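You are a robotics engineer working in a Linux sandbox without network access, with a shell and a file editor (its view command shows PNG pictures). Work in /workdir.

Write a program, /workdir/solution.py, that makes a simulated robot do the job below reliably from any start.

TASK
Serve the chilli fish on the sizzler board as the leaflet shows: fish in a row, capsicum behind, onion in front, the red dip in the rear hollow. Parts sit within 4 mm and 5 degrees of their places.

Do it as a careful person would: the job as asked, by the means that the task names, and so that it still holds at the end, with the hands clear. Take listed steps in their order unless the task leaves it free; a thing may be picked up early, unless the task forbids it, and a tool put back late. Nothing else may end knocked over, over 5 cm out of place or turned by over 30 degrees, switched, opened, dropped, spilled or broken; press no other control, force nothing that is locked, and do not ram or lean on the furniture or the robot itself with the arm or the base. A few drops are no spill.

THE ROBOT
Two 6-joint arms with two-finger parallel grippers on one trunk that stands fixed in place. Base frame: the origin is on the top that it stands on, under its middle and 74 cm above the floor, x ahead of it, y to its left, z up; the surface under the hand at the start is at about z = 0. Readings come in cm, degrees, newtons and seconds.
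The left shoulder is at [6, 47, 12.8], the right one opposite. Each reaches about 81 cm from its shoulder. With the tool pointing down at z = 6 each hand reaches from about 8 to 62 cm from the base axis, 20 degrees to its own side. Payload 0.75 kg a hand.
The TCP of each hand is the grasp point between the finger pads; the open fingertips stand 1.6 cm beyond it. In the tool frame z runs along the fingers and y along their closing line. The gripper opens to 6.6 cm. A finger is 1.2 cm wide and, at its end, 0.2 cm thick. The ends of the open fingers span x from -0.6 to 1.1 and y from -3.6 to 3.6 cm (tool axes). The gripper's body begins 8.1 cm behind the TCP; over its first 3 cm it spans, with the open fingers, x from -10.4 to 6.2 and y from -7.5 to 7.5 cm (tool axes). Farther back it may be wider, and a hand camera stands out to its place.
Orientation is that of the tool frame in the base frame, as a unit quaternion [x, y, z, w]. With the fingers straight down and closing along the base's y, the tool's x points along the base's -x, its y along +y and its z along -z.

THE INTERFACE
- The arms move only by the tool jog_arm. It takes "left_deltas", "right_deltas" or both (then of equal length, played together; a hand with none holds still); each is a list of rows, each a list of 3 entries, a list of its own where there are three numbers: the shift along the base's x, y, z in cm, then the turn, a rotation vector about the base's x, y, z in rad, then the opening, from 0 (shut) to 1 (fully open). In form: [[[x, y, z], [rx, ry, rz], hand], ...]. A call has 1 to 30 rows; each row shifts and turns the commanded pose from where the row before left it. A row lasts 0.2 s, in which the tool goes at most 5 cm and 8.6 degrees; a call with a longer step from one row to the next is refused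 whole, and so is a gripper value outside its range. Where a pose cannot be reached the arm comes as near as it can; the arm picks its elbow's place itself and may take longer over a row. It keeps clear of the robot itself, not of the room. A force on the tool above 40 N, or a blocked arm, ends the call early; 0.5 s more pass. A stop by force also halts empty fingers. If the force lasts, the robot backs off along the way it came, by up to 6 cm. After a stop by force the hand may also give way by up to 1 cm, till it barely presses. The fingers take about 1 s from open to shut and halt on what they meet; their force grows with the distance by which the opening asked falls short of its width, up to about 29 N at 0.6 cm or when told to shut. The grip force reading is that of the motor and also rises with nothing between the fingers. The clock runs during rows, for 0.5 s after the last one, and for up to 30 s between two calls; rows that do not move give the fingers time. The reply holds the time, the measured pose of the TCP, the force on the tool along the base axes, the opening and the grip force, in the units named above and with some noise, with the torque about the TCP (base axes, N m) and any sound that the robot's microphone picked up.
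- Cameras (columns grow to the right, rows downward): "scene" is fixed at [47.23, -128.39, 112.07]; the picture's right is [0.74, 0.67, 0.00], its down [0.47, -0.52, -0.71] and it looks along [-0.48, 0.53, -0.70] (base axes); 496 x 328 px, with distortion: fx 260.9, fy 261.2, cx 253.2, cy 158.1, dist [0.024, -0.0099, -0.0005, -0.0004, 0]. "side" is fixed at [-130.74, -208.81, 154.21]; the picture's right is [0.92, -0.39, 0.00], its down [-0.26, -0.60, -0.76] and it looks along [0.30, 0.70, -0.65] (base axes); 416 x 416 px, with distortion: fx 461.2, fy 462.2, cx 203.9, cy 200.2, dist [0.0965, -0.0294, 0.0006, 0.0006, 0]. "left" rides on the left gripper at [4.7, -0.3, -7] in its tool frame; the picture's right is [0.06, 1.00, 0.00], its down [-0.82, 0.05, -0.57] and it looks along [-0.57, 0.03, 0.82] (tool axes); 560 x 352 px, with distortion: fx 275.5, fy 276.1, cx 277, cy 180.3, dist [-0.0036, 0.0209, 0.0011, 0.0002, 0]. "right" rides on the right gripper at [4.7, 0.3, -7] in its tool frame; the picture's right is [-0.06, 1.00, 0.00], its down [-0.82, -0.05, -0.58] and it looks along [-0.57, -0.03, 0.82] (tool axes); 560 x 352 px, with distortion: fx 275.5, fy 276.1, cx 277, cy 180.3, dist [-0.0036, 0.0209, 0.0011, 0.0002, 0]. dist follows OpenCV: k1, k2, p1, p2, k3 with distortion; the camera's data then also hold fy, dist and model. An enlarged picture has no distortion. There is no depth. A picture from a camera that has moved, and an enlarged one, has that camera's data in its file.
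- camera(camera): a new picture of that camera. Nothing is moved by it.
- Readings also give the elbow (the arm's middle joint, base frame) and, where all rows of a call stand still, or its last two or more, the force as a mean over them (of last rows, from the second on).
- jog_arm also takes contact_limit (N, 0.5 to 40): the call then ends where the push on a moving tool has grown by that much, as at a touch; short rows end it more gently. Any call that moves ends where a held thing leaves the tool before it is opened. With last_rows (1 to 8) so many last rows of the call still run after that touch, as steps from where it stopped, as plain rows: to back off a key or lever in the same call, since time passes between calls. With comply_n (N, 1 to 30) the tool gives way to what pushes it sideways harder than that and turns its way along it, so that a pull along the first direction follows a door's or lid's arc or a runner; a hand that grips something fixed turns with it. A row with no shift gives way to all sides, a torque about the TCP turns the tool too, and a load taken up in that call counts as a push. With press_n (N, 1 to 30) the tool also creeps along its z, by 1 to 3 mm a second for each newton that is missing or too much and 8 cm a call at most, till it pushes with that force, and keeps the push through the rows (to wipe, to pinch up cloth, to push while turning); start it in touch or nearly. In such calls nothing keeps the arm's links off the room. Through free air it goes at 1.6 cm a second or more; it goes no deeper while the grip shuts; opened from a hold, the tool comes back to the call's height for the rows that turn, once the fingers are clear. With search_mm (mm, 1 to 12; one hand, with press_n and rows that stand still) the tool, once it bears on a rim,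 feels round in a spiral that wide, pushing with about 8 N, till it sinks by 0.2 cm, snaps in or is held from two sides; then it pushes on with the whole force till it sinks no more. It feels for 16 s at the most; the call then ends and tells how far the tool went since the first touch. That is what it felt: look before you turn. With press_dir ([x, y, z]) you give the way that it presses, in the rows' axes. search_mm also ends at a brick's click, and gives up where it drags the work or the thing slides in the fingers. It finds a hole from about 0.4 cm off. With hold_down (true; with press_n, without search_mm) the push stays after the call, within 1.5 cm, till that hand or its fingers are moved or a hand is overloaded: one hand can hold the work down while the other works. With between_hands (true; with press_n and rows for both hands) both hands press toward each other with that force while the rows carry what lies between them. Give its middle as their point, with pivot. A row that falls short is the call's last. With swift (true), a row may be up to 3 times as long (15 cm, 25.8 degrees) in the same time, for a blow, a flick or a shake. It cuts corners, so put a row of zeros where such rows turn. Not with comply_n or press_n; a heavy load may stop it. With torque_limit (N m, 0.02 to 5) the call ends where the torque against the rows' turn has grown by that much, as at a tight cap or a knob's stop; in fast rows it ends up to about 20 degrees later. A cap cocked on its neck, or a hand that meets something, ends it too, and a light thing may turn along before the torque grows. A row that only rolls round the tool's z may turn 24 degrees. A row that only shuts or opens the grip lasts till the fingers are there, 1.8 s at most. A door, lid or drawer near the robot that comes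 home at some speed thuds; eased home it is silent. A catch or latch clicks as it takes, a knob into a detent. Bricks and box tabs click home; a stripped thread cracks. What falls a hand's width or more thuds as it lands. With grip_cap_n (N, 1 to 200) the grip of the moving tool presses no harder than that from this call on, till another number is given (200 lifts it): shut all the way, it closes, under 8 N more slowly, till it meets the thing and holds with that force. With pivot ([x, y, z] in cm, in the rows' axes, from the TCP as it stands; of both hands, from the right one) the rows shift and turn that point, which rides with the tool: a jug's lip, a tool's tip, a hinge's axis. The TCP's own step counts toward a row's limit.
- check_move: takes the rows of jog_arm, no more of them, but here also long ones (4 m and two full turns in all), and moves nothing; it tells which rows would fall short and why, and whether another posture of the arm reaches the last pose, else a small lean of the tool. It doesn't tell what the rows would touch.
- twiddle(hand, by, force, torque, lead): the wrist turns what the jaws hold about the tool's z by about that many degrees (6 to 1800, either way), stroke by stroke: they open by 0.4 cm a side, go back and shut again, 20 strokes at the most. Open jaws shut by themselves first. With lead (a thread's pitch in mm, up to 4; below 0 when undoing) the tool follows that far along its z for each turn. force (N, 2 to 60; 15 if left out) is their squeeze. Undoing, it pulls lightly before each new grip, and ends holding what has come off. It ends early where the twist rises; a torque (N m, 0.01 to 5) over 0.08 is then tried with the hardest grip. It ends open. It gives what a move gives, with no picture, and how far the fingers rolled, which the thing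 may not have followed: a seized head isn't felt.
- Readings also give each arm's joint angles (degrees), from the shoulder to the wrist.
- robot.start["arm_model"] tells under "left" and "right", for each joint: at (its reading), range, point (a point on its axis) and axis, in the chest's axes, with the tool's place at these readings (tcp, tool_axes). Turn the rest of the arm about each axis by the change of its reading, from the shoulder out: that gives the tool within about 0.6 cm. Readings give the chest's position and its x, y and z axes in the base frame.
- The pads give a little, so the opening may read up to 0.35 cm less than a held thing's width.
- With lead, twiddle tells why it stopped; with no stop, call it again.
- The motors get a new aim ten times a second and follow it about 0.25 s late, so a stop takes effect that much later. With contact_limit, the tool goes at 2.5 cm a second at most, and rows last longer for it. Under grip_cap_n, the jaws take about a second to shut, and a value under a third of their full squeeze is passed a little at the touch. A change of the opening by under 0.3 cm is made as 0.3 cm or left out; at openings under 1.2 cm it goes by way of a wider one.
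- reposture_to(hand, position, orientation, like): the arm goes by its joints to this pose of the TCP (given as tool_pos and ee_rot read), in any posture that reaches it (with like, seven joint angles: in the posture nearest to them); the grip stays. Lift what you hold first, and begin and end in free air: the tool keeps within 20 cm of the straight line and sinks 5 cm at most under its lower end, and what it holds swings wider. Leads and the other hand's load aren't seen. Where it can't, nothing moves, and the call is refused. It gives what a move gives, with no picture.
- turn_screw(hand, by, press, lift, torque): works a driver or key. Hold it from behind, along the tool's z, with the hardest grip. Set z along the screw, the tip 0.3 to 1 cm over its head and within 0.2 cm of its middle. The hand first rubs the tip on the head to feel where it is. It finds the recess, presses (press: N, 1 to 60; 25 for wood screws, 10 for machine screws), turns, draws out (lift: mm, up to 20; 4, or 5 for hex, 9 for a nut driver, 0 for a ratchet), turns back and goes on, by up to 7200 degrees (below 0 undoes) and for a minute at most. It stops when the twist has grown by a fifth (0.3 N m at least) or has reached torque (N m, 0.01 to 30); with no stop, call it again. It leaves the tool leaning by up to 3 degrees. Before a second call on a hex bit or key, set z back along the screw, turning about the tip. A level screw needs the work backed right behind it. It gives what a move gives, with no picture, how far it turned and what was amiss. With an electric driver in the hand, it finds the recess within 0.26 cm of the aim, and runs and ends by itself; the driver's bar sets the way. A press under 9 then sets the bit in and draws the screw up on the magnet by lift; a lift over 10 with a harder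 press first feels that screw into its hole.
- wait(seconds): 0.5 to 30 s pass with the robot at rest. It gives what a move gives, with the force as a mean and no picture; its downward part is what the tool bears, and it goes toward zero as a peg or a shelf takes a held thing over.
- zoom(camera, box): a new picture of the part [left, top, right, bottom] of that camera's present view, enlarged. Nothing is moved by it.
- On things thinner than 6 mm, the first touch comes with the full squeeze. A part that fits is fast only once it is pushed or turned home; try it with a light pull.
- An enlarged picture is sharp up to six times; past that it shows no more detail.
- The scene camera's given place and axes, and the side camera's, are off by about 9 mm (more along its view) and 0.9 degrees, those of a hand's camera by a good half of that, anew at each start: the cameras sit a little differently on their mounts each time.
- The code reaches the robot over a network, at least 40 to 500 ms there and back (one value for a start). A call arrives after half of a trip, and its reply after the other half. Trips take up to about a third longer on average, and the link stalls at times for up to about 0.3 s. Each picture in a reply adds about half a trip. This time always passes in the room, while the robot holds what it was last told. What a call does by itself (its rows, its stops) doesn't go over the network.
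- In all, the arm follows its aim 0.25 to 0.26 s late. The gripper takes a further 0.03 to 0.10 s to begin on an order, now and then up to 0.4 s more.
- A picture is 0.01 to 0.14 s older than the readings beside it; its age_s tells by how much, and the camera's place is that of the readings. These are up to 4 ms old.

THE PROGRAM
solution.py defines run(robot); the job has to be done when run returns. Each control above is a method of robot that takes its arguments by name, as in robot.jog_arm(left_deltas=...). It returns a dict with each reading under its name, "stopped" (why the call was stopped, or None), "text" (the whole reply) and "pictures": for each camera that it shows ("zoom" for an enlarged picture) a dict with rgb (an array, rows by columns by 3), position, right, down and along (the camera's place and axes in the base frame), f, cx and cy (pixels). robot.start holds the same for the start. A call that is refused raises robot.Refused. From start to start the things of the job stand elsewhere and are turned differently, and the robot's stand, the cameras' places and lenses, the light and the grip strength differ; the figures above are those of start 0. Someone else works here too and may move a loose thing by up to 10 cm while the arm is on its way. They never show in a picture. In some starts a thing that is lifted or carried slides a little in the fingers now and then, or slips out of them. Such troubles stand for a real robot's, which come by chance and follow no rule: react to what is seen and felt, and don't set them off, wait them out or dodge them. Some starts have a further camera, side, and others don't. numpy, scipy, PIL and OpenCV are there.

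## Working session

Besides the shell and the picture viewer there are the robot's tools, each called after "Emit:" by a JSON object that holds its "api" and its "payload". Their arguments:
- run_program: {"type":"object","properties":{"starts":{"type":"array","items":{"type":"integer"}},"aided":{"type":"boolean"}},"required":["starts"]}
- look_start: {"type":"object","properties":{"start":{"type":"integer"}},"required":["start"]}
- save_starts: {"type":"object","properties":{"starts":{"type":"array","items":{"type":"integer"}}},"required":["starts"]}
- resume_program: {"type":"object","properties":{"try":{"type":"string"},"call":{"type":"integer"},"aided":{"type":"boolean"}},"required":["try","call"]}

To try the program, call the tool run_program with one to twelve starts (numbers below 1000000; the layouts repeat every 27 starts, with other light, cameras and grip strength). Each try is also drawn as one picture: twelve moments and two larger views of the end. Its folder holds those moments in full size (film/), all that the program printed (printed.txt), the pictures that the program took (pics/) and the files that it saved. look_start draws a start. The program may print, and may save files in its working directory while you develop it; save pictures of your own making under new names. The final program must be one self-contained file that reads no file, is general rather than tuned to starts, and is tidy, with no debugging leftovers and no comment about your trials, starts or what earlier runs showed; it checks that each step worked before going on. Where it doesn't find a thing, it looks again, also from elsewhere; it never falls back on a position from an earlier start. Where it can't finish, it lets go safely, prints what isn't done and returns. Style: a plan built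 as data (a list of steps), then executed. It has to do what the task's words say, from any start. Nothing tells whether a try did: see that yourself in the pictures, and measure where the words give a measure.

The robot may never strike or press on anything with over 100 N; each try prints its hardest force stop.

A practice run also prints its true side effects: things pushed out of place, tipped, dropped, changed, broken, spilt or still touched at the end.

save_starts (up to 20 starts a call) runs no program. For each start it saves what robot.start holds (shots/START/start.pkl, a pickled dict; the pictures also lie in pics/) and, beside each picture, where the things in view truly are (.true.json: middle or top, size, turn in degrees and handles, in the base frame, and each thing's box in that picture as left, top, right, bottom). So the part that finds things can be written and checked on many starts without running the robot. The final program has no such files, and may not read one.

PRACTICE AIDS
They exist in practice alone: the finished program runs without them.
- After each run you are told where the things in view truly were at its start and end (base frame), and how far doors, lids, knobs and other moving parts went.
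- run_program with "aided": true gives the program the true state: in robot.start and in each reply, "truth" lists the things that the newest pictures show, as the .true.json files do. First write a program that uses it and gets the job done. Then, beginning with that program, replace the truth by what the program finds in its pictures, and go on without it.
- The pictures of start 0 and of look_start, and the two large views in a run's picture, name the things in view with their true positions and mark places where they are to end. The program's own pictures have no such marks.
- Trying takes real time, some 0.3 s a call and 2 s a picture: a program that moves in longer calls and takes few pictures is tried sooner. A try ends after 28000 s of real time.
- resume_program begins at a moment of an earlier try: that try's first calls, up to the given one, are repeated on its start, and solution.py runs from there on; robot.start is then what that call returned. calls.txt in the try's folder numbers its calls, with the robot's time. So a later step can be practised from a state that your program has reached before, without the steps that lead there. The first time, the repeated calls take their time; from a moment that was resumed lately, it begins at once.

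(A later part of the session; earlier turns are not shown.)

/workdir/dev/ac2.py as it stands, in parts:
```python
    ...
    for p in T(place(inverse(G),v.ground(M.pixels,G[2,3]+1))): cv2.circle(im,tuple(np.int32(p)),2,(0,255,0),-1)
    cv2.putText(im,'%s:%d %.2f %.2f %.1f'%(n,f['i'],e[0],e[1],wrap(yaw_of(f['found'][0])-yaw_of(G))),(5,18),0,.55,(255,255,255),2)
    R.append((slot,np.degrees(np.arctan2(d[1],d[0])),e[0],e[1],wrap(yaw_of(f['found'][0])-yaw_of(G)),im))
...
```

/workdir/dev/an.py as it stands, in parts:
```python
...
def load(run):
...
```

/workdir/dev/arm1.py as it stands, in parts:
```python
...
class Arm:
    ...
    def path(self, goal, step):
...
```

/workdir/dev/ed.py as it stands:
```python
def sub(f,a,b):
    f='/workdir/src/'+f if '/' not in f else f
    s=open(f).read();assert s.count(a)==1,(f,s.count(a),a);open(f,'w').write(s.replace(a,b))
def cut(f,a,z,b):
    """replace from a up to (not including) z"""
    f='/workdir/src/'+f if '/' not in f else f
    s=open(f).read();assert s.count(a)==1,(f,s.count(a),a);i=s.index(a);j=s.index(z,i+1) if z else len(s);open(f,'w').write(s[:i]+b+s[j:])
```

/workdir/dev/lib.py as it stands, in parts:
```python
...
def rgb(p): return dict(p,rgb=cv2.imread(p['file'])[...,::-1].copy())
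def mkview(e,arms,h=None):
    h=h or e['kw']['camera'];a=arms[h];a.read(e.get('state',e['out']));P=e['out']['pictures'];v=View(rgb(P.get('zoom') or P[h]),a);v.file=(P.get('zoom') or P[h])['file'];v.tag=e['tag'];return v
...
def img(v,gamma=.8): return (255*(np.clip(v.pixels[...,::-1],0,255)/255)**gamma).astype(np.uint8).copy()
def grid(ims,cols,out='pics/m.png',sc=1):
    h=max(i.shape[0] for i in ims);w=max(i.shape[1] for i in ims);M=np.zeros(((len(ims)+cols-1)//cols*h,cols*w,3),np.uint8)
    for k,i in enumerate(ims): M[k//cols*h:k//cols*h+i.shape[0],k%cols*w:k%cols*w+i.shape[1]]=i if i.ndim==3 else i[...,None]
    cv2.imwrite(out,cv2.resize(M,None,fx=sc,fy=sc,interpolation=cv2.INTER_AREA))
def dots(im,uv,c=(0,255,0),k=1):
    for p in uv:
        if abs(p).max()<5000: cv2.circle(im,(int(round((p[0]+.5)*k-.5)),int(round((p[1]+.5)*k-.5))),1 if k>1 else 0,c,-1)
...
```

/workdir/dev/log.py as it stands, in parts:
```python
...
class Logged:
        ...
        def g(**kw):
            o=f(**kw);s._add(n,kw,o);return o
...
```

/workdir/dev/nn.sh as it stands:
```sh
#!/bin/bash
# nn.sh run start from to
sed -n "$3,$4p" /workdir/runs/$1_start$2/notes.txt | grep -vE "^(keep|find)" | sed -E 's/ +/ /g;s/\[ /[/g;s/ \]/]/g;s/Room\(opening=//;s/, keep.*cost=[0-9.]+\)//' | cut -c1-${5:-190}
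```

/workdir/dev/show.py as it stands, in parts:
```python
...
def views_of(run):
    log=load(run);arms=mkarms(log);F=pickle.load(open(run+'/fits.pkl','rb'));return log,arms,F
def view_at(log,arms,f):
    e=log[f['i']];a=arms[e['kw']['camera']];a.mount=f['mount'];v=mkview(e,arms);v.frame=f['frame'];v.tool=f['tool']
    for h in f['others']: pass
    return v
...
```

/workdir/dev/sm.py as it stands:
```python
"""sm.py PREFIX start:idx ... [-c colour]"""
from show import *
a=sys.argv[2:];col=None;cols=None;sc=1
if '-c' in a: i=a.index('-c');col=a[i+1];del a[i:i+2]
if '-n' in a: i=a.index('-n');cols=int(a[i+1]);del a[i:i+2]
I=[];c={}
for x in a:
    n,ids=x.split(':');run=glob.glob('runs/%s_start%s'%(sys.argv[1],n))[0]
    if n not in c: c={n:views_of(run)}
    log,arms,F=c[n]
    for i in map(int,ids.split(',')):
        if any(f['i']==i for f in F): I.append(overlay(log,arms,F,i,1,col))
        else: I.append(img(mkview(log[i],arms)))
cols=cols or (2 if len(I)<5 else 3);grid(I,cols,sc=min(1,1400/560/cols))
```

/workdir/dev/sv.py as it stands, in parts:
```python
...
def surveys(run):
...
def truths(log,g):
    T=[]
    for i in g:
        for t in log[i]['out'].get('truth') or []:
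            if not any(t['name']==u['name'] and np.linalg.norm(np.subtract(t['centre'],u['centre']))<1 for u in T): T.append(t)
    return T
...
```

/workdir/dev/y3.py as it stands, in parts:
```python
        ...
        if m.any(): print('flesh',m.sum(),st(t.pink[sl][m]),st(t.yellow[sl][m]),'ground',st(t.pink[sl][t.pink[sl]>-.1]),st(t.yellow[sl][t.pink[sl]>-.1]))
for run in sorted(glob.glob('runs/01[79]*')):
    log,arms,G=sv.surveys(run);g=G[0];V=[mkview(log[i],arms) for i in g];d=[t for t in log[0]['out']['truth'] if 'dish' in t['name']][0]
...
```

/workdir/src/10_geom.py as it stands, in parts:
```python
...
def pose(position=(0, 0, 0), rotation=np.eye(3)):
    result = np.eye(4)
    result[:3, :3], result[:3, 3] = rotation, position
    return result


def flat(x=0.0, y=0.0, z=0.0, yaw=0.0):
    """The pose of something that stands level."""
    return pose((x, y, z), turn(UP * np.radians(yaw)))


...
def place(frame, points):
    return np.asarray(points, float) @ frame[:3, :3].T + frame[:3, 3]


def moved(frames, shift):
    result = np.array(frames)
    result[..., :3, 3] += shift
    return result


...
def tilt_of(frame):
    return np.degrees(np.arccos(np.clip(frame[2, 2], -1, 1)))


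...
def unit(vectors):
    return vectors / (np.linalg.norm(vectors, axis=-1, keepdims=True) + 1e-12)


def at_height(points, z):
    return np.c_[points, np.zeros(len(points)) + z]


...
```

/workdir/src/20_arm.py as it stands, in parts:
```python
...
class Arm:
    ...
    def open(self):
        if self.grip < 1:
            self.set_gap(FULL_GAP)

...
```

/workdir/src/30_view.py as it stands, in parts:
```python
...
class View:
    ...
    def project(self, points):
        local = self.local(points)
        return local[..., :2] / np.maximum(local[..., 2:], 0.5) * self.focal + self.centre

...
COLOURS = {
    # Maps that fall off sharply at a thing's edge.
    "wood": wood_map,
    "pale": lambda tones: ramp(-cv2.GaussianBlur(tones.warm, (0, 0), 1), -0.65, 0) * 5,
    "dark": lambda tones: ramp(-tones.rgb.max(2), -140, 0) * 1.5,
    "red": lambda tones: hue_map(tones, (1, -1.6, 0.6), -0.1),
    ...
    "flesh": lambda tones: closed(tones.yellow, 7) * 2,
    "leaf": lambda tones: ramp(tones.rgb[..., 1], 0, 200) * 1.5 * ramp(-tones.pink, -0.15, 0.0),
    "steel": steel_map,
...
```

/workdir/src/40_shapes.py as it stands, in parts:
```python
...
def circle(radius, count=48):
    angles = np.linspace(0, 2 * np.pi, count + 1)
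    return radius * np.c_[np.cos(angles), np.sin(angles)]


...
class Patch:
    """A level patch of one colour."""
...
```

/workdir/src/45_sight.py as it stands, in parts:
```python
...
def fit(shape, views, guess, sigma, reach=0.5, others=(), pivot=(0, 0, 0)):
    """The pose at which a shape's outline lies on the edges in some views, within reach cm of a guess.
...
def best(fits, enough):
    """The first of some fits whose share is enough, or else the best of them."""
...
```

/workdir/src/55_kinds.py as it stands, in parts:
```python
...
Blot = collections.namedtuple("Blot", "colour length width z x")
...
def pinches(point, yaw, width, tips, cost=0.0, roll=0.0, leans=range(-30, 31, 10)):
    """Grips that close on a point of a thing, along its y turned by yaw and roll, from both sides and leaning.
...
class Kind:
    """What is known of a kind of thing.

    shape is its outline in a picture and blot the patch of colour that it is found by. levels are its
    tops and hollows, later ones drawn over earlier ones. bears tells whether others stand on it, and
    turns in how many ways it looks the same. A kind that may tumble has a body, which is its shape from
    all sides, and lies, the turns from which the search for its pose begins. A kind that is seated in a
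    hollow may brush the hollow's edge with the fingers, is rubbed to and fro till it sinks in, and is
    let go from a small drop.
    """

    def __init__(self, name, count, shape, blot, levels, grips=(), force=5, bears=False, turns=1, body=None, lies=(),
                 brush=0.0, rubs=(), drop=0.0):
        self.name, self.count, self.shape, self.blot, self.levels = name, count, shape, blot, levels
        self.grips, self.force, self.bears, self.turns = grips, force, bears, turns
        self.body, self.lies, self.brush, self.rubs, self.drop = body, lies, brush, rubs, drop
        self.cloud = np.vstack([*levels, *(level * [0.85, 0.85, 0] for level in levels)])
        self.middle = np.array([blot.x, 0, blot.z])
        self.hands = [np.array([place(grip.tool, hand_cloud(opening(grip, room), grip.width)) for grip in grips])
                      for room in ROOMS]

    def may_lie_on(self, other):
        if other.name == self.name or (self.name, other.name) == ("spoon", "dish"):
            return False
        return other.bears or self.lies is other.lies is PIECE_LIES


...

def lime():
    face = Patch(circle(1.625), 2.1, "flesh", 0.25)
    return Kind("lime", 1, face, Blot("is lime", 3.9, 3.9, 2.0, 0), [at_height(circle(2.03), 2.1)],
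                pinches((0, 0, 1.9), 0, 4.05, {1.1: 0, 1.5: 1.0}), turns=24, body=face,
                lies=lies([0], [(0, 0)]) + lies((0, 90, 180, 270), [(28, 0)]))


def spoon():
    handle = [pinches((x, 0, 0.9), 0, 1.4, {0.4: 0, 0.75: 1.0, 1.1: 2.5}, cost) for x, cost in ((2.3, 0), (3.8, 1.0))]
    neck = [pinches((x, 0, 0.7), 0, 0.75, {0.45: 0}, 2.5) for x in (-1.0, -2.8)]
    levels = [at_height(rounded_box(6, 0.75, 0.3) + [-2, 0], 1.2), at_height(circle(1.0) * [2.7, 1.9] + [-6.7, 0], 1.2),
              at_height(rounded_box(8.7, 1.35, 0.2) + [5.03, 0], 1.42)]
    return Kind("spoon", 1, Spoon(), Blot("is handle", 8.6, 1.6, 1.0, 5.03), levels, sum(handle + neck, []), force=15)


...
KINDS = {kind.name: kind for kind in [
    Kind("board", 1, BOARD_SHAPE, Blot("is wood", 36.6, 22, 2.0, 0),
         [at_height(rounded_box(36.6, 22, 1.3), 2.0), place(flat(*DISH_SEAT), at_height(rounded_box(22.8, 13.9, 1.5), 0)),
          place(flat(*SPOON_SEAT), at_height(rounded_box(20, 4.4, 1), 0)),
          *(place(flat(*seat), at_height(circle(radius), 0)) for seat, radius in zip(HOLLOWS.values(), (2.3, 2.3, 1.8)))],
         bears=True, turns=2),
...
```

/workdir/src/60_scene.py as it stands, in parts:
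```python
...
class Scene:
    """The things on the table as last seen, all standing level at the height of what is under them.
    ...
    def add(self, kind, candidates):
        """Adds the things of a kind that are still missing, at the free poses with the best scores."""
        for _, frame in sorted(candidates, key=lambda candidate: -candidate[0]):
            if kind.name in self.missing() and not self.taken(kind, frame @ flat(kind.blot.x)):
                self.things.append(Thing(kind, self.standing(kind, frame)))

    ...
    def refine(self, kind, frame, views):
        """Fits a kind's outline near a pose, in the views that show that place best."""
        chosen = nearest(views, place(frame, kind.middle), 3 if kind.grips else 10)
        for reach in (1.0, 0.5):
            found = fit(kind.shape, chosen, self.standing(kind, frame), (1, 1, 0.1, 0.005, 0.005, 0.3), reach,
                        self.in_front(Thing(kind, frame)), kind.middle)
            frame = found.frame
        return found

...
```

View /workdir/pics/m.png

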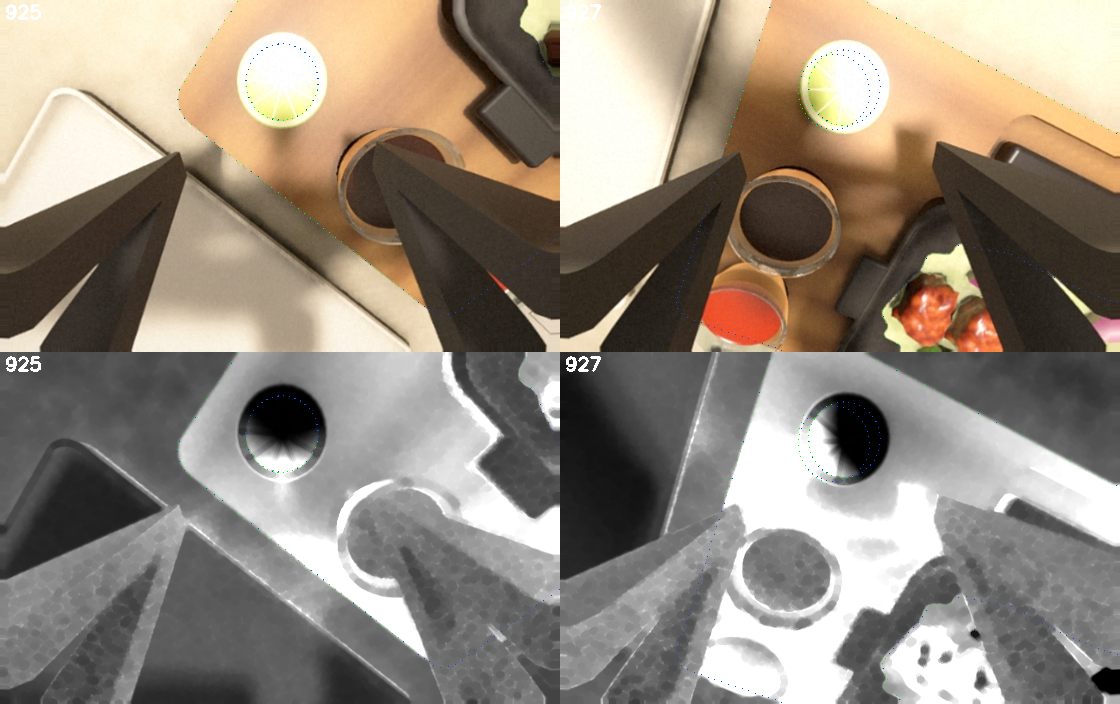

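```bash
cd /workdir && cat > dev/y5.py <<'E'
from show import *
import lib
COLOURS['blue']=lambda t:np.log(t.rgb[...,2]+8)*1.5
SH={'old':KINDS['lime'].shape,'rim':Patch(circle(1.9),2.1,'blue',.25)}
I=[];R=[]
for run in sorted(glob.glob('runs/01[79]*')):
    log,arms,F=views_of(run);done=set();s=''
    for f in F:
        if f['kind']!='lime' or f['i'] in done: continue
        done.add(f['i']);v=view_at(log,arms,f);g=max([x for x in F if x['i']==f['i'] and x['kind']=='lime'],key=lambda x:x['found'][1])
        if g['found'][1]<.45: continue
        v.frame=g['frame'];a=g['found'][0];b=fit(SH['rim'],[v],g['guess'],g['sigma'],g['reach'],(),g['pivot'])
        d=place(b.frame,[0,0,2.1])-place(a,[0,0,2.1]);R.append([g['found'][1],b.share,*d,a[2,3]])
        if len(R)%9==0 or b.share<.7:
            p=v.project(place(a,[0,0,2.1])).astype(int);im=cv2.resize(img(v),None,fx=2,fy=2);dots(im,v.project(place(b.frame,SH['rim'].points)),(255,0,0),2)
            im=np.pad(im,((140,140),(140,140),(0,0)))[2*p[1]:2*p[1]+280,2*p[0]:2*p[0]+280].copy()
            if im.shape[:2]==(280,280): cv2.putText(im,'%.2f %.2f'%(g['found'][1],b.share),(3,20),0,.7,(0,0,255),2);I.append(im)
R=np.array(R);print(len(R));print(np.percentile(R,[1,5,25,50,75,95,99],axis=0));grid(I[:32],8,sc=.62)
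E
python3 dev/y5.py
```

```text
208
[[ 0.497  0.298 -0.4   -0.578 -0.174  0.393]
 [ 0.528  0.629 -0.074 -0.106 -0.003  0.412]
 [ 0.77   0.918 -0.027 -0.034  0.088  0.476]
 [ 0.949  0.951  0.001 -0.006  0.148  1.397]
 [ 0.971  0.969  0.065  0.02   0.228  1.86 ]
 [ 1.011  0.988  0.217  0.083  0.289  2.991]
 [ 1.031  0.993  0.266  0.271  0.346  3.182]]
```

View /workdir/pics/m.png

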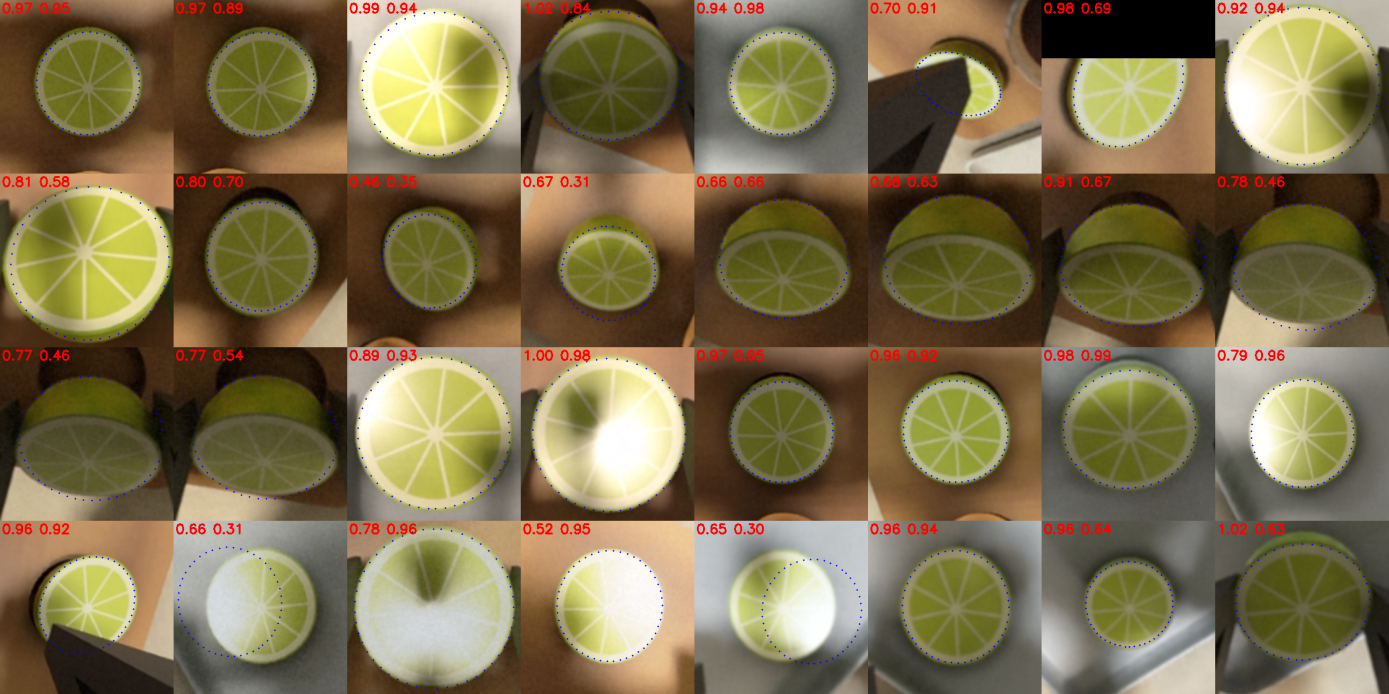

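```bash
cd /workdir && cat > dev/y5.py <<'E'
from show import *
import lib,sv
COLOURS['blue']=lambda t:np.log(t.rgb[...,2]+8)*1.5
SH={'old':KINDS['lime'].shape,'rim':Patch(circle(1.925),2.1,'blue',.25)}
R=[]
for run in sorted(glob.glob('runs/01[79]*')):
    if run.endswith('017_start8'): continue
    log,arms,F=views_of(run);done=set();s=''
    for f in F:
        if f['kind']!='lime' or f['i'] in done or f['trace'] or f['sigma'][0]!=.6 or f['reach']!=.7: continue
        done.add(f['i']);v=view_at(log,arms,f);g=max([x for x in F if x['i']==f['i'] and x['kind']=='lime'],key=lambda x:x['found'][1])
        a=g['found'][0];b=best((fit(SH['rim'],[v],moved(f['guess'],sh),f['sigma'],f['reach'],(),f['pivot']) for sh in at_height(np.r_[[[0,0]],circle(.9,6)[:6]],0)),.68)
        d=place(b.frame,[0,0,2.1])-place(a,[0,0,2.1]);R.append([g['found'][1],b.share,*d,a[2,3],b.frame[2,3]-f['guess'][2,3]]);s+=' %.2f/%.2f'%(g['found'][1],b.share)
    print(run[5:],s)
    log,arms,G=sv.surveys(run);s=''
    for g in (G[0],G[-1]):
        V=[mkview(log[i],arms) for i in g];t=[t for t in sv.truths(log,g) if 'lime' in t['name']]
        if not t: continue
        S=Scene.__new__(Scene);S.things=[];S.standing=lambda k,f,z=t[0]['foot_top_z'][0]:flat(*f[:2,3],z)
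        for n in SH:
            KINDS['lime'].shape=SH[n];b=S.refine(KINDS['lime'],flat(*t[0]['centre'][:2]),V);s+=' %s %.2f %s'%(n,b.share,b.frame[:2,3]-t[0]['centre'][:2])
    print('    survey',s)
R=np.array(R);print(len(R));print(np.percentile(R,[1,5,25,50,75,95,99],axis=0))
E
python3 dev/y5.py
```

```text
017_start1  0.96/0.93 0.61/0.96 0.74/0.94 0.74/0.96 0.97/0.96 0.96/0.94 0.98/0.94 0.97/0.90
    survey  old 0.84 [-0.101 -0.241] rim 0.93 [-0.145 -0.183] old 0.74 [-0.108 -0.207] rim 0.82 [-0.169 -0.252]
017_start16  0.95/0.90 0.62/0.97 0.93/0.96 0.94/0.96 0.98/0.98 0.64/0.98 0.96/0.95 0.99/0.94 0.96/0.97 0.96/0.97 0.98/0.98 0.98/0.98 0.96/0.96 0.96/0.95
    survey  old 0.92 [-0.301 -0.05 ] rim 0.70 [-0.305 -0.027] old 0.81 [-0.098 -0.077] rim 0.74 [-0.126 -0.103]
017_start25  0.95/0.96 0.94/0.99 0.96/0.99 0.98/0.92 0.95/0.96 0.97/0.95 0.97/0.97
    survey  old 0.90 [ 0.238 -0.142] rim 0.83 [ 0.235 -0.087] old 0.64 [-0.564  0.372] rim 0.91 [-0.016 -0.155]
017_start7  0.96/0.90 0.97/0.95 0.76/0.93 0.81/0.95 0.97/0.90 0.97/0.96 0.74/0.93 0.76/0.94 0.34/0.31 0.80/0.77 0.46/0.58 0.30/0.55 0.84/0.78 0.67/0.40 0.66/0.66 0.68/0.61 0.97/0.98 0.96/0.92 0.95/0.93
    survey  old 0.83 [-0.163  0.044] rim 0.88 [-0.213  0.172] old 0.89 [0.013 0.11 ] rim 0.68 [-0.02   0.097]
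017_start9  0.95/0.99 0.80/0.98 0.98/0.97 0.99/0.98 0.96/0.94 0.23/0.95 0.96/0.96 0.95/0.95 0.96/0.93
    survey  old 0.94 [0.319 0.185] rim 0.94 [0.325 0.203] old 0.92 [ 0.012 -0.069] rim 0.65 [-0.015 -0.051]
019_start10  0.68/0.96 0.96/0.98 0.96/0.99 0.98/0.99 0.98/0.99 0.68/0.94 0.64/0.97
    survey  old 0.96 [-0.429 -0.197] rim 0.63 [-0.417 -0.158] old 0.97 [-0.452 -0.196] rim 0.63 [-0.432 -0.188]
019_start2  0.79/0.97 0.96/0.99 0.99/0.97 0.99/0.97 0.69/0.96 0.69/0.96
    survey  old 0.99 [0.295 0.076] rim 0.91 [0.327 0.08 ] old 0.98 [0.305 0.047] rim 0.90 [0.318 0.035]
019_start21  0.66/0.94 0.96/0.98 0.96/0.99 0.81/0.93 0.81/0.95 0.49/0.97 0.50/0.96 0.55/0.98 0.50/0.98 0.53/0.98 0.53/0.97 0.53/0.98 0.52/0.97 0.50/0.98 0.53/0.98 0.69/0.94 0.52/0.98 0.69/0.93
    survey  old 0.85 [0.279 0.21 ] rim 0.76 [0.324 0.234] old 0.78 [0.486 0.077] rim 0.75 [0.518 0.066]
019_start26  0.65/0.96 0.96/0.95 0.96/0.68 0.96/0.75 0.97/0.75 0.63/0.87 0.57/0.95
    survey  old 0.83 [ 0.595 -0.484] rim 0.56 [ 0.668 -0.444] old 0.84 [ 0.57  -0.491] rim 0.53 [ 0.603 -0.412]
019_start4  0.71/0.97 0.97/0.99 0.74/0.98 0.79/0.96 0.79/0.97 0.64/0.98 0.57/0.98
    survey  old 0.93 [0.117 0.155] rim 0.73 [0.165 0.19 ] old 0.93 [0.161 0.127] rim 0.83 [0.18  0.165]
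019_start9  0.78/0.97 0.96/0.99 0.78/0.98 0.98/0.99 0.98/0.99 0.68/0.97 0.83/0.97
    survey  old 0.92 [0.301 0.204] rim 0.80 [0.323 0.209] old 0.93 [0.289 0.175] rim 0.86 [0.312 0.175]
109
[[ 0.305  0.411 -0.279 -0.388 -0.255  0.396 -0.04 ]
 [ 0.497  0.668 -0.048 -0.063 -0.057  0.406 -0.   ]
 [ 0.677  0.94  -0.023 -0.03   0.028  0.45   0.072]
 [ 0.933  0.963 -0.004 -0.005  0.085  0.513  0.111]
 [ 0.964  0.976  0.012  0.019  0.188  1.416  0.199]
 [ 0.983  0.99   0.067  0.055  0.241  1.484  0.262]
 [ 0.987  0.993  0.221  0.066  0.257  1.617  0.356]]
```

```bash
cd /workdir && python3 - <<'E'
import sys;sys.path.insert(0,'dev')
from ed import *
sub('30_view.py','''    "leaf": lambda''','''    "pith": lambda tones: np.log(tones.rgb[..., 2] + 8) * 1.5,
    "leaf": lambda''')
cut('55_kinds.py','def lime():','def spoon():','''def lime():
    rim = Patch(circle(1.925), 2.2, "pith", 0.25)
    return Kind("lime", 1, rim, Blot("is lime", 3.9, 3.9, 2.0, 0), [at_height(circle(2.03), 2.2)],
                pinches((0, 0, 1.9), 0, 4.05, {1.1: 0, 1.5: 1.0}), turns=24, body=rim,
                lies=lies([0], [(0, 0)]) + lies((0, 90, 180, 270), [(28, 0)]), afar=Patch(circle(1.625), 2.15, "flesh", 0.25))


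''')
sub('55_kinds.py','''                 brush=0.0, rubs=(), drop=0.0):''','''                 afar=None, brush=0.0, rubs=(), drop=0.0):''')
sub('55_kinds.py','''        self.grips, self.force, self.bears, self.turns = grips, force, bears, turns
''','''        self.grips, self.force, self.bears, self.turns, self.afar = grips, force, bears, turns, afar or shape
''')
sub('55_kinds.py','''    shape is its outline in a picture and blot the patch of colour that it is found by. levels are its
''','''    shape is its outline in a picture, afar that in a survey, and blot the patch of colour that it is found by. levels are its
''')
sub('60_scene.py','found = fit(kind.shape, chosen,','found = fit(kind.afar, chosen,')
E
cat > dev/y6.py <<'E'
from show import *
import lib,sv
lib.note=lambda *a:None
k=KINDS['lime']
for run in ('runs/017_start7','runs/017_start8'):
    log,arms,F=views_of(run);done=set()
    for f in F:
        if f['kind']!='lime' or f['i'] in done or f['trace'] or f['sigma'][0]!=.6 or f['reach']!=.7: continue
        done.add(f['i']);v=view_at(log,arms,f);t=[t for t in log[f['i']]['out']['truth'] if 'lime' in t['name']]
        b=best((fit(k.shape,[v],moved(f['guess'],sh),f['sigma'],f['reach'],(),k.middle) for sh in at_height(np.r_[[[0,0]],circle(.9,6)[:6]],0)),.68)
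        c=best((fit(k.shape,[v],b.frame@pose(k.middle)@l@pose(-k.middle),(.8,.8,.6,.3,.3,.3),.7,(),k.middle) for l in k.lies),2)
        print(f['i'],'%.2f %d z%.2f'%(b.share,b.count,b.frame[2,3]),'free %.2f %d'%(c.share,tilt_of(c.frame)),'steep %d'%np.degrees(np.arccos(unit(v.eye-b.frame[:3,3])[2])),[(t['centre'],t['tilt']) for t in t])
E
python3 dev/y6.py
```

```text
1137 0.90 48 z0.46 free 0.98 41 steep 16 [([28.3, 25.1, 1.5], 0)]
1139 0.95 48 z0.48 free 0.99 5 steep 13 [([28.3, 25.1, 1.5], 0)]
1143 0.94 48 z0.46 free 0.98 15 steep 3 [([28.3, 25.1, 1.5], 0)]
1146 0.95 48 z0.33 free 0.98 13 steep 4 [([28.3, 25.1, 1.5], 0)]
1216 0.90 48 z0.44 free 0.98 5 steep 16 [([28.1, 25.4, 1.5], 0)]
1218 0.96 48 z0.47 free 0.99 4 steep 13 [([28.1, 25.4, 1.5], 0)]
1222 0.93 48 z0.43 free 0.97 15 steep 3 [([28.1, 25.4, 1.5], 0)]
1224 0.94 48 z0.36 free 0.97 10 steep 3 [([28.1, 25.4, 1.5], 0)]
1245 0.29 48 z1.36 free 0.98 23 steep 16 [([28.2, -14.4, 2.8], 24)]
1302 0.80 48 z1.73 free 0.97 26 steep 15 [([28.2, -14.4, 2.8], 24)]
1304 0.58 48 z1.46 free 0.98 46 steep 15 [([28.2, -14.4, 2.8], 24)]
1308 0.53 48 z1.39 free 0.97 23 steep 20 [([28.2, -14.4, 2.8], 24)]
1365 0.80 48 z1.72 free 0.97 25 steep 15 [([28.2, -14.4, 2.8], 24)]
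1368 0.41 48 z1.41 free 0.98 22 steep 13 [([28.2, -14.4, 2.8], 24)]
1371 0.65 48 z1.33 free 1.00 23 steep 21 [([28.2, -14.4, 2.8], 24)]
1374 0.60 48 z1.26 free 1.00 23 steep 24 [([28.2, -14.4, 2.8], 24)]
1396 0.98 48 z1.46 free 0.99 33 steep 15 [([28.6, -15.0, 2.5], 0)]
1398 0.92 48 z1.46 free 0.96 39 steep 15 [([28.6, -15.0, 2.5], 0)]
1671 0.94 48 z1.51 free 0.97 38 steep 15 [([28.6, -15.0, 2.5], 0)]
1485 0.97 48 z0.44 free 0.97 35 steep 15 [([24.1, 35.7, 1.5], 0)]
1487 0.96 48 z0.47 free 0.98 22 steep 9 [([24.1, 35.7, 1.5], 0)]
1490 0.95 48 z0.45 free 0.99 16 steep 2 [([24.1, 35.7, 1.5], 0)]
1492 0.93 48 z0.39 free 0.98 17 steep 3 [([24.1, 35.7, 1.5], 0)]
1561 0.95 48 z0.44 free 0.93 6 steep 16 [([24.1, 35.7, 1.5], 0)]
1563 0.97 48 z0.46 free 0.98 5 steep 9 [([24.1, 35.7, 1.5], 0)]
1566 0.94 48 z0.46 free 0.99 10 steep 2 [([24.1, 35.7, 1.5], 0)]
1568 0.93 48 z0.39 free 0.98 16 steep 2 [([24.1, 35.7, 1.5], 0)]
1588 0.97 48 z1.55 free 0.98 40 steep 17 [([22.9, -16.4, 2.5], 0)]
2385 0.97 48 z1.55 free 0.96 1 steep 16 [([22.9, -16.4, 2.5], 0)]
2704 0.93 48 z1.56 free 0.96 4 steep 15 [([22.9, -16.4, 2.5], 0)]
3022 0.97 48 z1.54 free 0.93 30 steep 16 [([22.9, -16.4, 2.5], 0)]
```

```bash
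cd /workdir && sed -i 's/rim = Patch(circle(1.925), 2.2/rim = Patch(circle(1.935), 2.2/' src/55_kinds.py && dev/nn.sh 019 9 578 790 150 | grep -E "spoon|LEG|feel|shut|set|  at" | grep -v home | cut -c1-140; python3 - <<'E'
import pickle
F=pickle.load(open('/workdir/runs/019_start9/fits.pkl','rb'));print([(f['i'],round(float(f['found'][1]),2)) for f in F if f['kind']=='spoon' and f['sigma'][0]==.2])
L=pickle.load(open('/workdir/runs/019_start9/log.pkl','rb'));seen=None
for i,e in enumerate(L):
    T=[(t['centre'],t['yaw'],t['tilt']) for t in e['out'].get('truth') or [] if 'spoon' in t['name']]
    if T and T!=seen: print(i,T,end='; ');seen=T
E
```

```text
 measure spoon 0.57 50 0.07 [47.5 -43.55 0.01] -180.0 TRUE-est [0.34 -0.06 -0.02] yaw -0.5 tilt 0 pic 760
CHECK spoon 0 55.28 -95.5 t=1558 far
TROUBLE spoon the spoon cannot be brought to its place
 measure spoon 0.63 50 0.05 [47.46 -43.62 -0.02] 177.3 TRUE-est [0.37 0.01 0.01] yaw 2.2 tilt 0 pic 794
CHECK spoon 0 55.33 -98.2 t=1634 far
TROUBLE spoon the spoon cannot be brought to its place
 measure spoon 0.96 50 0.05 [47.51 -43.5 -0.02] 179.3 TRUE-est [0.3 -0.12 0.01] yaw 0.2 tilt 0 pic 828
CHECK spoon 0 55.25 -96.2 t=1709 far
TROUBLE spoon the spoon cannot be brought to its place
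 measure spoon 0.60 43 0.05 [47.4 -43.64 -0.03] 176.1 TRUE-est [0.43 0.04 0.02] yaw 3.4 tilt 0 pic 864
CHECK spoon 0 55.34 -99.4 t=1786 far
LEG right [-2.8 0. 0.7] 0.75 tip 0.66 lean 20 cost 21.2 [47.4 -43.64] -> [33.75 -23.19 0.4] 179 tilt 0
 shut 0.60 0.75 19.80
 feel 11 0.10 3 0.12 [-0.06 0.21 0.02 -0.28 -6.65 -1.85] tilt 7.5 gap 0.60 TRUE-est [0.45 -0.22 0.28] yaw 2.7 tilt 1 pic 876
TROUBLE spoon the spoon does not lie in the fingers as it should
 measure spoon 0.76 44 0.05 [47.5 -43.54 -0.] 178.1 TRUE-est [0.43 -0.17 -0.01] yaw 0.4 tilt 0 pic 910
CHECK spoon 0 55.27 -97.4 t=1878 far
TROUBLE spoon the spoon cannot be brought to its place
 measure spoon 0.56 49 0.10 [47.6 -43.91 -0.04] -179.8 TRUE-est [0.32 0.22 0.03] yaw -1.7 tilt 0 pic 944
CHECK spoon 0 55.67 -95.3 t=1954 far
LEG right [-1. 0. 0.7] 0.75 tip 0.45 lean 0 cost 15.2 [47.6 -43.91] -> [33.74 -23.12 0.4] -179 tilt 0
 shut 0.63 0.75 15.10
 feel 11 0.24 5 0.08 [0.13 0.05 0.05 0.04 -6.68 -0.86] tilt 6.5 gap 0.63 TRUE-est [0.19 0.38 0.09] yaw 1.2 tilt 0 pic 955
TROUBLE spoon the spoon does not lie in the fingers as it should
 measure spoon 0.58 50 0.10 [47.6 -43.65 -0.03] -179.6 TRUE-est [0.31 0.14 0.02] yaw 0.0 tilt 0 pic 998
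CHECK spoon 0 55.42 -95.0 t=2066 far
LEG right [-2.8 0. 0.7] 0.75 tip 0.45 lean 0 cost 20.6 [47.6 -43.65] -> [33.61 -22.99 0.4] -179 tilt 0
 shut 0.60 0.75 20.10
 feel 11 0.00 0 0.20 [0. 0. 0. 0. 0. 0.] tilt 0.1 gap 0.60 TRUE-est [0.38 0.25 -0.05] yaw 0.0 tilt 0 pic 1010
TROUBLE spoon the spoon does not lie in the fingers as it should
 measure spoon 0.60 50 0.10 [47.48 -43.64 -0.04] -179.8 TRUE-est [0.23 0.12 0.03] yaw 0.2 tilt 0 pic 1051
CHECK spoon 0 55.35 -95.2 t=2180 far
LEG right [-1. 0. 0.7] 0.75 tip 0.45 lean 0 cost 22.2 [47.48 -43.64] -> [33.59 -23. 0.4] -179 tilt 0
 shut 0.60 0.75 21.20
 feel 11 0.64 12 0.04 [0.01 0.02 -0.15 -0.02 5.83 -0.15] tilt 6.0 gap 0.60 TRUE-est [0.3 0.18 0.07] yaw 0.2 tilt 0 pic 1063
 feel 11 0.64 13 0.04 [0.02 0.02 -0.19 -0.03 5.47 -0.13] tilt 5.0 gap 0.60 TRUE-est [0.02 -0.06 0.25] yaw 0.6 tilt 1 pic 1065
 feel 11 0.64 13 0.04 [0.03 0.02 -0.2 -0.16 5.24 -0.14] tilt 5.2 gap 0.60 TRUE-est [0.09 0.01 0.19] yaw 0.1 tilt 0 pic 1068
 feel 11 0.64 13 0.04 [0.03 0.02 -0.2 -0.21 5.1 -0.08] tilt 5.1 gap 0.60 TRUE-est [-0.02 0.01 0.22] yaw 0.3 tilt 0 pic 1071
 set [0.07 0.07 -0.15 -0.14 0.08 -0.09] [0.2 -0.5 0.4]
 measure spoon 0.98 50 0.04 [33.5 -23.34 0.36] 179.5 TRUE-est [0.04 0.21 0.03] yaw 1.0 tilt 0 pic 1080
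CHECK spoon 1 31.77 -96.0 t=2235 far
LEG right [2.3 0. 0.9] 1.40 tip 0.50 lean -10 cost 5.7 [33.5 -23.34] -> [26.81 7.72 1.4] -84 tilt 0
 shut 1.32 1.40 13.80
 feel 1 0.90 18 0.11 [-0.03 -0.01 0.03 -0.2 0.41 -0.] tilt 1.1 gap 1.32 TRUE-est [0.04 0.26 -0.05] yaw 1.1 tilt 1 pic 1091
 feel 1 0.88 18 0.11 [-0.01 -0.12 0.13 -1.25 -0.74 -0.1] tilt 1.8 gap 1.32 TRUE-est [-0.21 -0.18 -0.12] yaw 0.4 tilt 1 pic 1093
 feel 1 0.88 18 0.11 [-0. -0.09 0.1 -1.07 -0.7 -0.04] tilt 1.6 gap 1.32 TRUE-est [-0.21 -0.27 -0.05] yaw 1.0 tilt 1 pic 1095
[(876, 0.05), (876, 0.05), (876, 0.1), (876, 0.1), (876, 0.09), (876, 0.0), (876, 0.06), (876, 0.05), (876, 0.0), (876, 0.05), (876, 0.0), (955, 0.23), (955, 0.23), (955, 0.23), (955, 0.22), (955, 0.2), (955, 0.24), (955, 0.18), (955, 0.24), (955, 0.05), (955, 0.22), (955, 0.05), (1010, 0.0), (1010, 0.0), (1010, 0.0), (1010, 0.0), (1010, 0.0), (1010, 0.0), (1010, 0.0), (1010, 0.0), (1010, 0.0), (1010, 0.0), (1010, 0.0), (1063, 0.6), (1063, 0.6), (1063, 0.62), (1063, 0.64), (1063, 0.59), (1063, 0.59), (1063, 0.53), (1063, 0.61), (1063, 0.46), (1063, 0.5), (1063, 0.08), (1065, 0.59), (1065, 0.64), (1065, 0.62), (1065, 0.62), (1065, 0.57), (1065, 0.59), (1065, 0.5), (1065, 0.62), (1065, 0.1), (1065, 0.52), (1065, 0.05), (1068, 0.6), (1068, 0.64), (1068, 0.62), (1068, 0.63), (1068, 0.58), (1068, 0.64), (1068, 0.52), (1068, 0.61), (1068, 0.1), (1068, 0.5), (1068, 0.05), (1071, 0.6), (1071, 0.64), (1071, 0.61), (1071, 0.63), (1071, 0.59), (1071, 0.64), (1071, 0.53), (1071, 0.61), (1071, 0.1), (1071, 0.49), (1071, 0.05), (1091, 0.9), (1093, 0.88), (1095, 0.88), (1097, 0.88)]
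0 [([47.7, -43.7, 0.7], 179.0, 0)]; 874 [([47.7, -43.7, 0.7], 177.0, 0)]; 875 [([48.0, -43.6, 5.1], 176.0, 1)]; 876 [([48.0, -43.6, 5.2], 176.0, 1)]; 877 [([47.5, -43.5, 3.2], 176.0, 1)]; 878 [([47.8, -43.6, 1.4], 176.0, 5)]; 879 [([47.8, -43.8, 0.7], 178.0, 0)]; 953 [([47.8, -43.6, 0.7], 180.0, 0)]; 954 [([47.6, -43.5, 4.4], 180.0, 0)]; 955 [([47.6, -43.5, 4.5], 180.0, 0)]; 956 [([47.6, -43.5, 4.9], 180.0, 0)]; 957 [([47.9, -43.6, 3.1], 180.0, 0)]; 958 [([47.8, -43.6, 1.0], 180.0, 0)]; 959 [([47.8, -43.6, 0.7], 180.0, 0)]; 1008 [([47.8, -43.5, 0.7], -180.0, 0)]; 1009 [([47.9, -43.5, 5.0], -180.0, 0)]; 1010 [([48.0, -43.5, 5.0], -180.0, 0)]; 1011 [([47.8, -43.6, 3.4], -180.0, 1)]; 1012 [([47.6, -43.6, 0.7], 180.0, 0)]; 1061 [([47.7, -43.6, 0.7], 180.0, 0)]; 1062 [([47.7, -43.4, 4.6], -180.0, 0)]; 1064 [([33.8, -23.0, 3.3], 180.0, 1)]; 1066 [([33.7, -22.8, 3.2], -180.0, 1)]; 1067 [([33.6, -23.0, 3.2], -180.0, 0)]; 1069 [([33.5, -23.1, 2.9], -180.0, 0)]; 1070 [([33.6, -23.0, 2.9], -180.0, 0)]; 1072 [([33.8, -23.0, 2.7], -180.0, 0)]; 1074 [([33.7, -23.1, 2.6], -180.0, 0)]; 1075 [([33.6, -23.1, 1.6], -180.0, 1)]; 1076 [([33.6, -23.1, 1.1], 180.0, 0)]; 1090 [([33.6, -23.1, 5.1], 180.0, 1)]; 1092 [([26.9, 7.3, 4.8], -85.0, 1)]; 1094 [([27.0, 7.6, 4.9], -84.0, 1)]; 1096 [([26.9, 7.6, 3.1], -84.0, 0)]; 1098 [([27.2, 7.7, 3.0], -84.0, 0)]; 1099 [([27.1, 7.7, 3.0], -84.0, 0)]; 1100 [([27.0, 7.6, 2.1], -84.0, 0)]; 
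```

```bash
cd /workdir && python3 dev/sm.py 019 9:760,794,828,952,955,1063 2>&1 | tail -1; python3 - <<'E'
import pickle
F=pickle.load(open('/workdir/runs/019_start9/fits.pkl','rb'));print(sorted({f['i'] for f in F if f['kind']=='spoon' and 940<f['i']<960}))
E
grep -HE "(measure|home) spoon" runs/019_*/notes.txt | sed -E 's/ +/ /g;s/\[ /[/g;s/runs.019_start//;s/.notes.txt//' | sed -E 's/(spoon [0-9.]+ [0-9]+).*TRUE-est/\1/;s/tilt.* pic//;s/spoon //;s/measure/m/;s/home/h/' | cut -c1-60 | paste - - - -
```

```text
KeyError: 'camera'
[944, 946, 949, 951, 955]
10: m 0.97 50 [0.14 0.06 0.03] yaw 0.3  1578	10: h 0.97 48 [-0.11 -0.01 -0.03] yaw 0.4  1581	10: h 0.97 48 [0.1 0.12 0.01] yaw 0.5  1585	10: h 0.96 48 [0.18 0.08 0.02] yaw 0.5  1587
10: m 0.71 87 [-0.1 -0.27 -0.05] yaw 0.7  1607	10: m 0.67 86 [-0.07 -0.42 -0.05] yaw 0.5  1610	10: m 0.79 87 [-0.11 -0.01 -0.08] yaw 0.1  1612	10: h 0.89 49 [0.08 -0.31 -0.02] yaw -0.5  1614
10: h 0.89 49 [0.05 -0.16 0.01] yaw 0.0  1618	10: h 0.85 49 [0.03 -0.2 0.02] yaw 0.3  1621	10: m 0.70 87 [0.01 -0.28 -0.11] yaw 0.4  1639	10: m 0.81 87 [0.11 -0.1 -0.04] yaw 0.5  1641
10: m 0.71 84 [0.08 -0.4 -0.03] yaw -0.4  1644	10: h 0.85 49 [0.09 -0.16 -0.05] yaw 0.1  1646	10: h 0.89 49 [0.08 -0.26 -0.01] yaw 0.2  1649	10: h 0.92 49 [0.02 -0.25 0.01] yaw 0.8  1652
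10: m 0.69 87 [-0.13 -0.32 -0.03] yaw 1.0  1670	10: m 0.69 87 [-0.11 -0.2 -0.1 ] yaw 0.6  1736	2: m 0.92 50 [-0.61 0.08 0.04] yaw -0.4  1649	2: h 0.94 34 [-0.61 0.03 0.07] yaw -0.3  1651
2: h 0.98 32 [-0.76 0.08 0.12] yaw -0.1  1654	2: h 0.99 33 [-0.71 0.1 0.05] yaw -0.2  1656	2: m 0.74 87 [-0. -0.06 0.01] yaw 0.3  1676	2: m 0.71 87 [-0.01 -0.07 -0.01] yaw 0.2  1735
21: m 0.96 50 [-0.11 0.07 0.02] yaw -0.4  856	21: h 0.96 32 [-0.03 0.05 0.05] yaw 0.1  858	21: h 0.98 34 [-0.22 0.12 0.07] yaw 0.1  861	21: h 0.98 35 [-0.18 0.12 0.02] yaw 0.0  863
21: m 0.73 87 [0.02 -0.14 -0.08] yaw 0.5  884	21: m 0.85 87 [0.23 0.05 -0.01] yaw -0.3  886	21: m 0.73 87 [0.01 -0.14 -0.09] yaw 0.6  1077	21: m 0.81 87 [0.22 0.03 0.01] yaw -0.2  1079
26: m 0.95 50 [-0.19 0.1 0.24] yaw 0.0  818	26: h 0.94 48 [-0.39 0.06 0.13] yaw -0.1  820	26: h 0.93 48 [-0.16 0.09 0.17] yaw -0.1  823	26: h 0.92 48 [-0.19 0.08 0.17] yaw -0.2  825
26: m 0.69 87 [-0.14 -0.23 -0.09] yaw 1.1  847	26: m 0.66 87 [0.01 -0.3 -0.1 ] yaw -0.3  850	26: m 0.68 87 [-0.12 -0.1 -0.09] yaw 0.2  852	26: m 0.69 87 [-0.15 -0.23 -0.1 ] yaw 1.2  918
4: m 0.93 50 [0.36 -0.1 0.03] yaw 0.1  667	4: h 0.93 31 [0.52 -0.18 0.05] yaw 0.7  669	4: h 0.90 33 [0.2 -0.06 0.1 ] yaw 0.6  673	4: h 0.96 35 [0.2 -0.11 0.09] yaw 0.5  675
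4: m 0.79 78 [-0.11 -0.15 -0. ] yaw 1.4  695	4: m 0.84 84 [0.05 -0.05 0.08] yaw 0.7  697	4: m 0.77 87 [0.08 -0.16 0.04] yaw -0.6  700	4: h 0.90 49 [-0.04 -0.21 -0. ] yaw 0.7  702
4: h 0.80 49 [-0.02 -0.15 0.01] yaw 0.4  706	4: h 0.78 49 [-0.03 -0.13 0.01] yaw 0.5  709	4: m 0.75 82 [-0.11 -0.24 -0.06] yaw 1.9  726	4: m 0.70 78 [-0.09 -0.26 -0.07] yaw 1.7  799
9: m 0.57 50 [0.34 -0.06 -0.02] yaw -0.5  760	9: m 0.63 50 [0.37 0.01 0.01] yaw 2.2  794	9: m 0.96 50 [0.3 -0.12 0.01] yaw 0.2  828	9: m 0.60 43 [0.43 0.04 0.02] yaw 3.4  864
9: h 0.22 13 [-1.25 -0.07 -0. ] yaw 1.5  866	9: h 0.30 6 [0.92 0.02 -0.01] yaw 1.3  870	9: h 0.28 15 [-0.48 -0.5 -0.05] yaw -1.6  872	9: m 0.76 44 [0.43 -0.17 -0.01] yaw 0.4  910
9: m 0.56 49 [0.32 0.22 0.03] yaw -1.7  944	9: h 0.47 10 [0.24 0.2 0.01] yaw 0.7  946	9: h 0.54 11 [0.29 0.4 0.02] yaw 1.1  949	9: h 0.54 11 [0.37 0.44 -0. ] yaw 0.9  951
9: m 0.58 50 [0.31 0.14 0.02] yaw 0.0  998	9: h 0.12 9 [-1.29 0.03 -0.01] yaw -0.0  1000	9: h 0.14 9 [-1.12 -0.06 -0.01] yaw -0.9  1004	9: h 0.05 5 [0.07 1.24 -0.01] yaw 2.6  1006
9: m 0.60 50 [0.23 0.12 0.03] yaw 0.2  1051	9: h 0.52 11 [0.19 0.18 0.01] yaw 0.8  1053	9: h 0.59 12 [0.18 0.13 0.03] yaw 0.6  1057	9: h 0.65 13 [0.23 0.16 0. ] yaw 0.7  1059
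9: m 0.98 50 [0.04 0.21 0.03] yaw 1.0  1080	9: h 0.94 25 [0.29 0.11 0.06] yaw 1.1  1082	9: h 0.98 27 [-0.03 0.2 0.11] yaw 1.2  1085	9: h 0.99 29 [-0.05 0.22 0.05] yaw 1.2  1087
9: m 0.73 87 [-0.08 -0.2 0.02] yaw 1.2  1105			
```

```bash
cd /workdir && python3 dev/sm.py 019 9:760,828,944,951,1006,1063 && cp pics/m.png pics/m2.png && python3 dev/sm.py 019 10:1607,1610,1612 26:850 4:726 21:886
```

```text
(no output)
```

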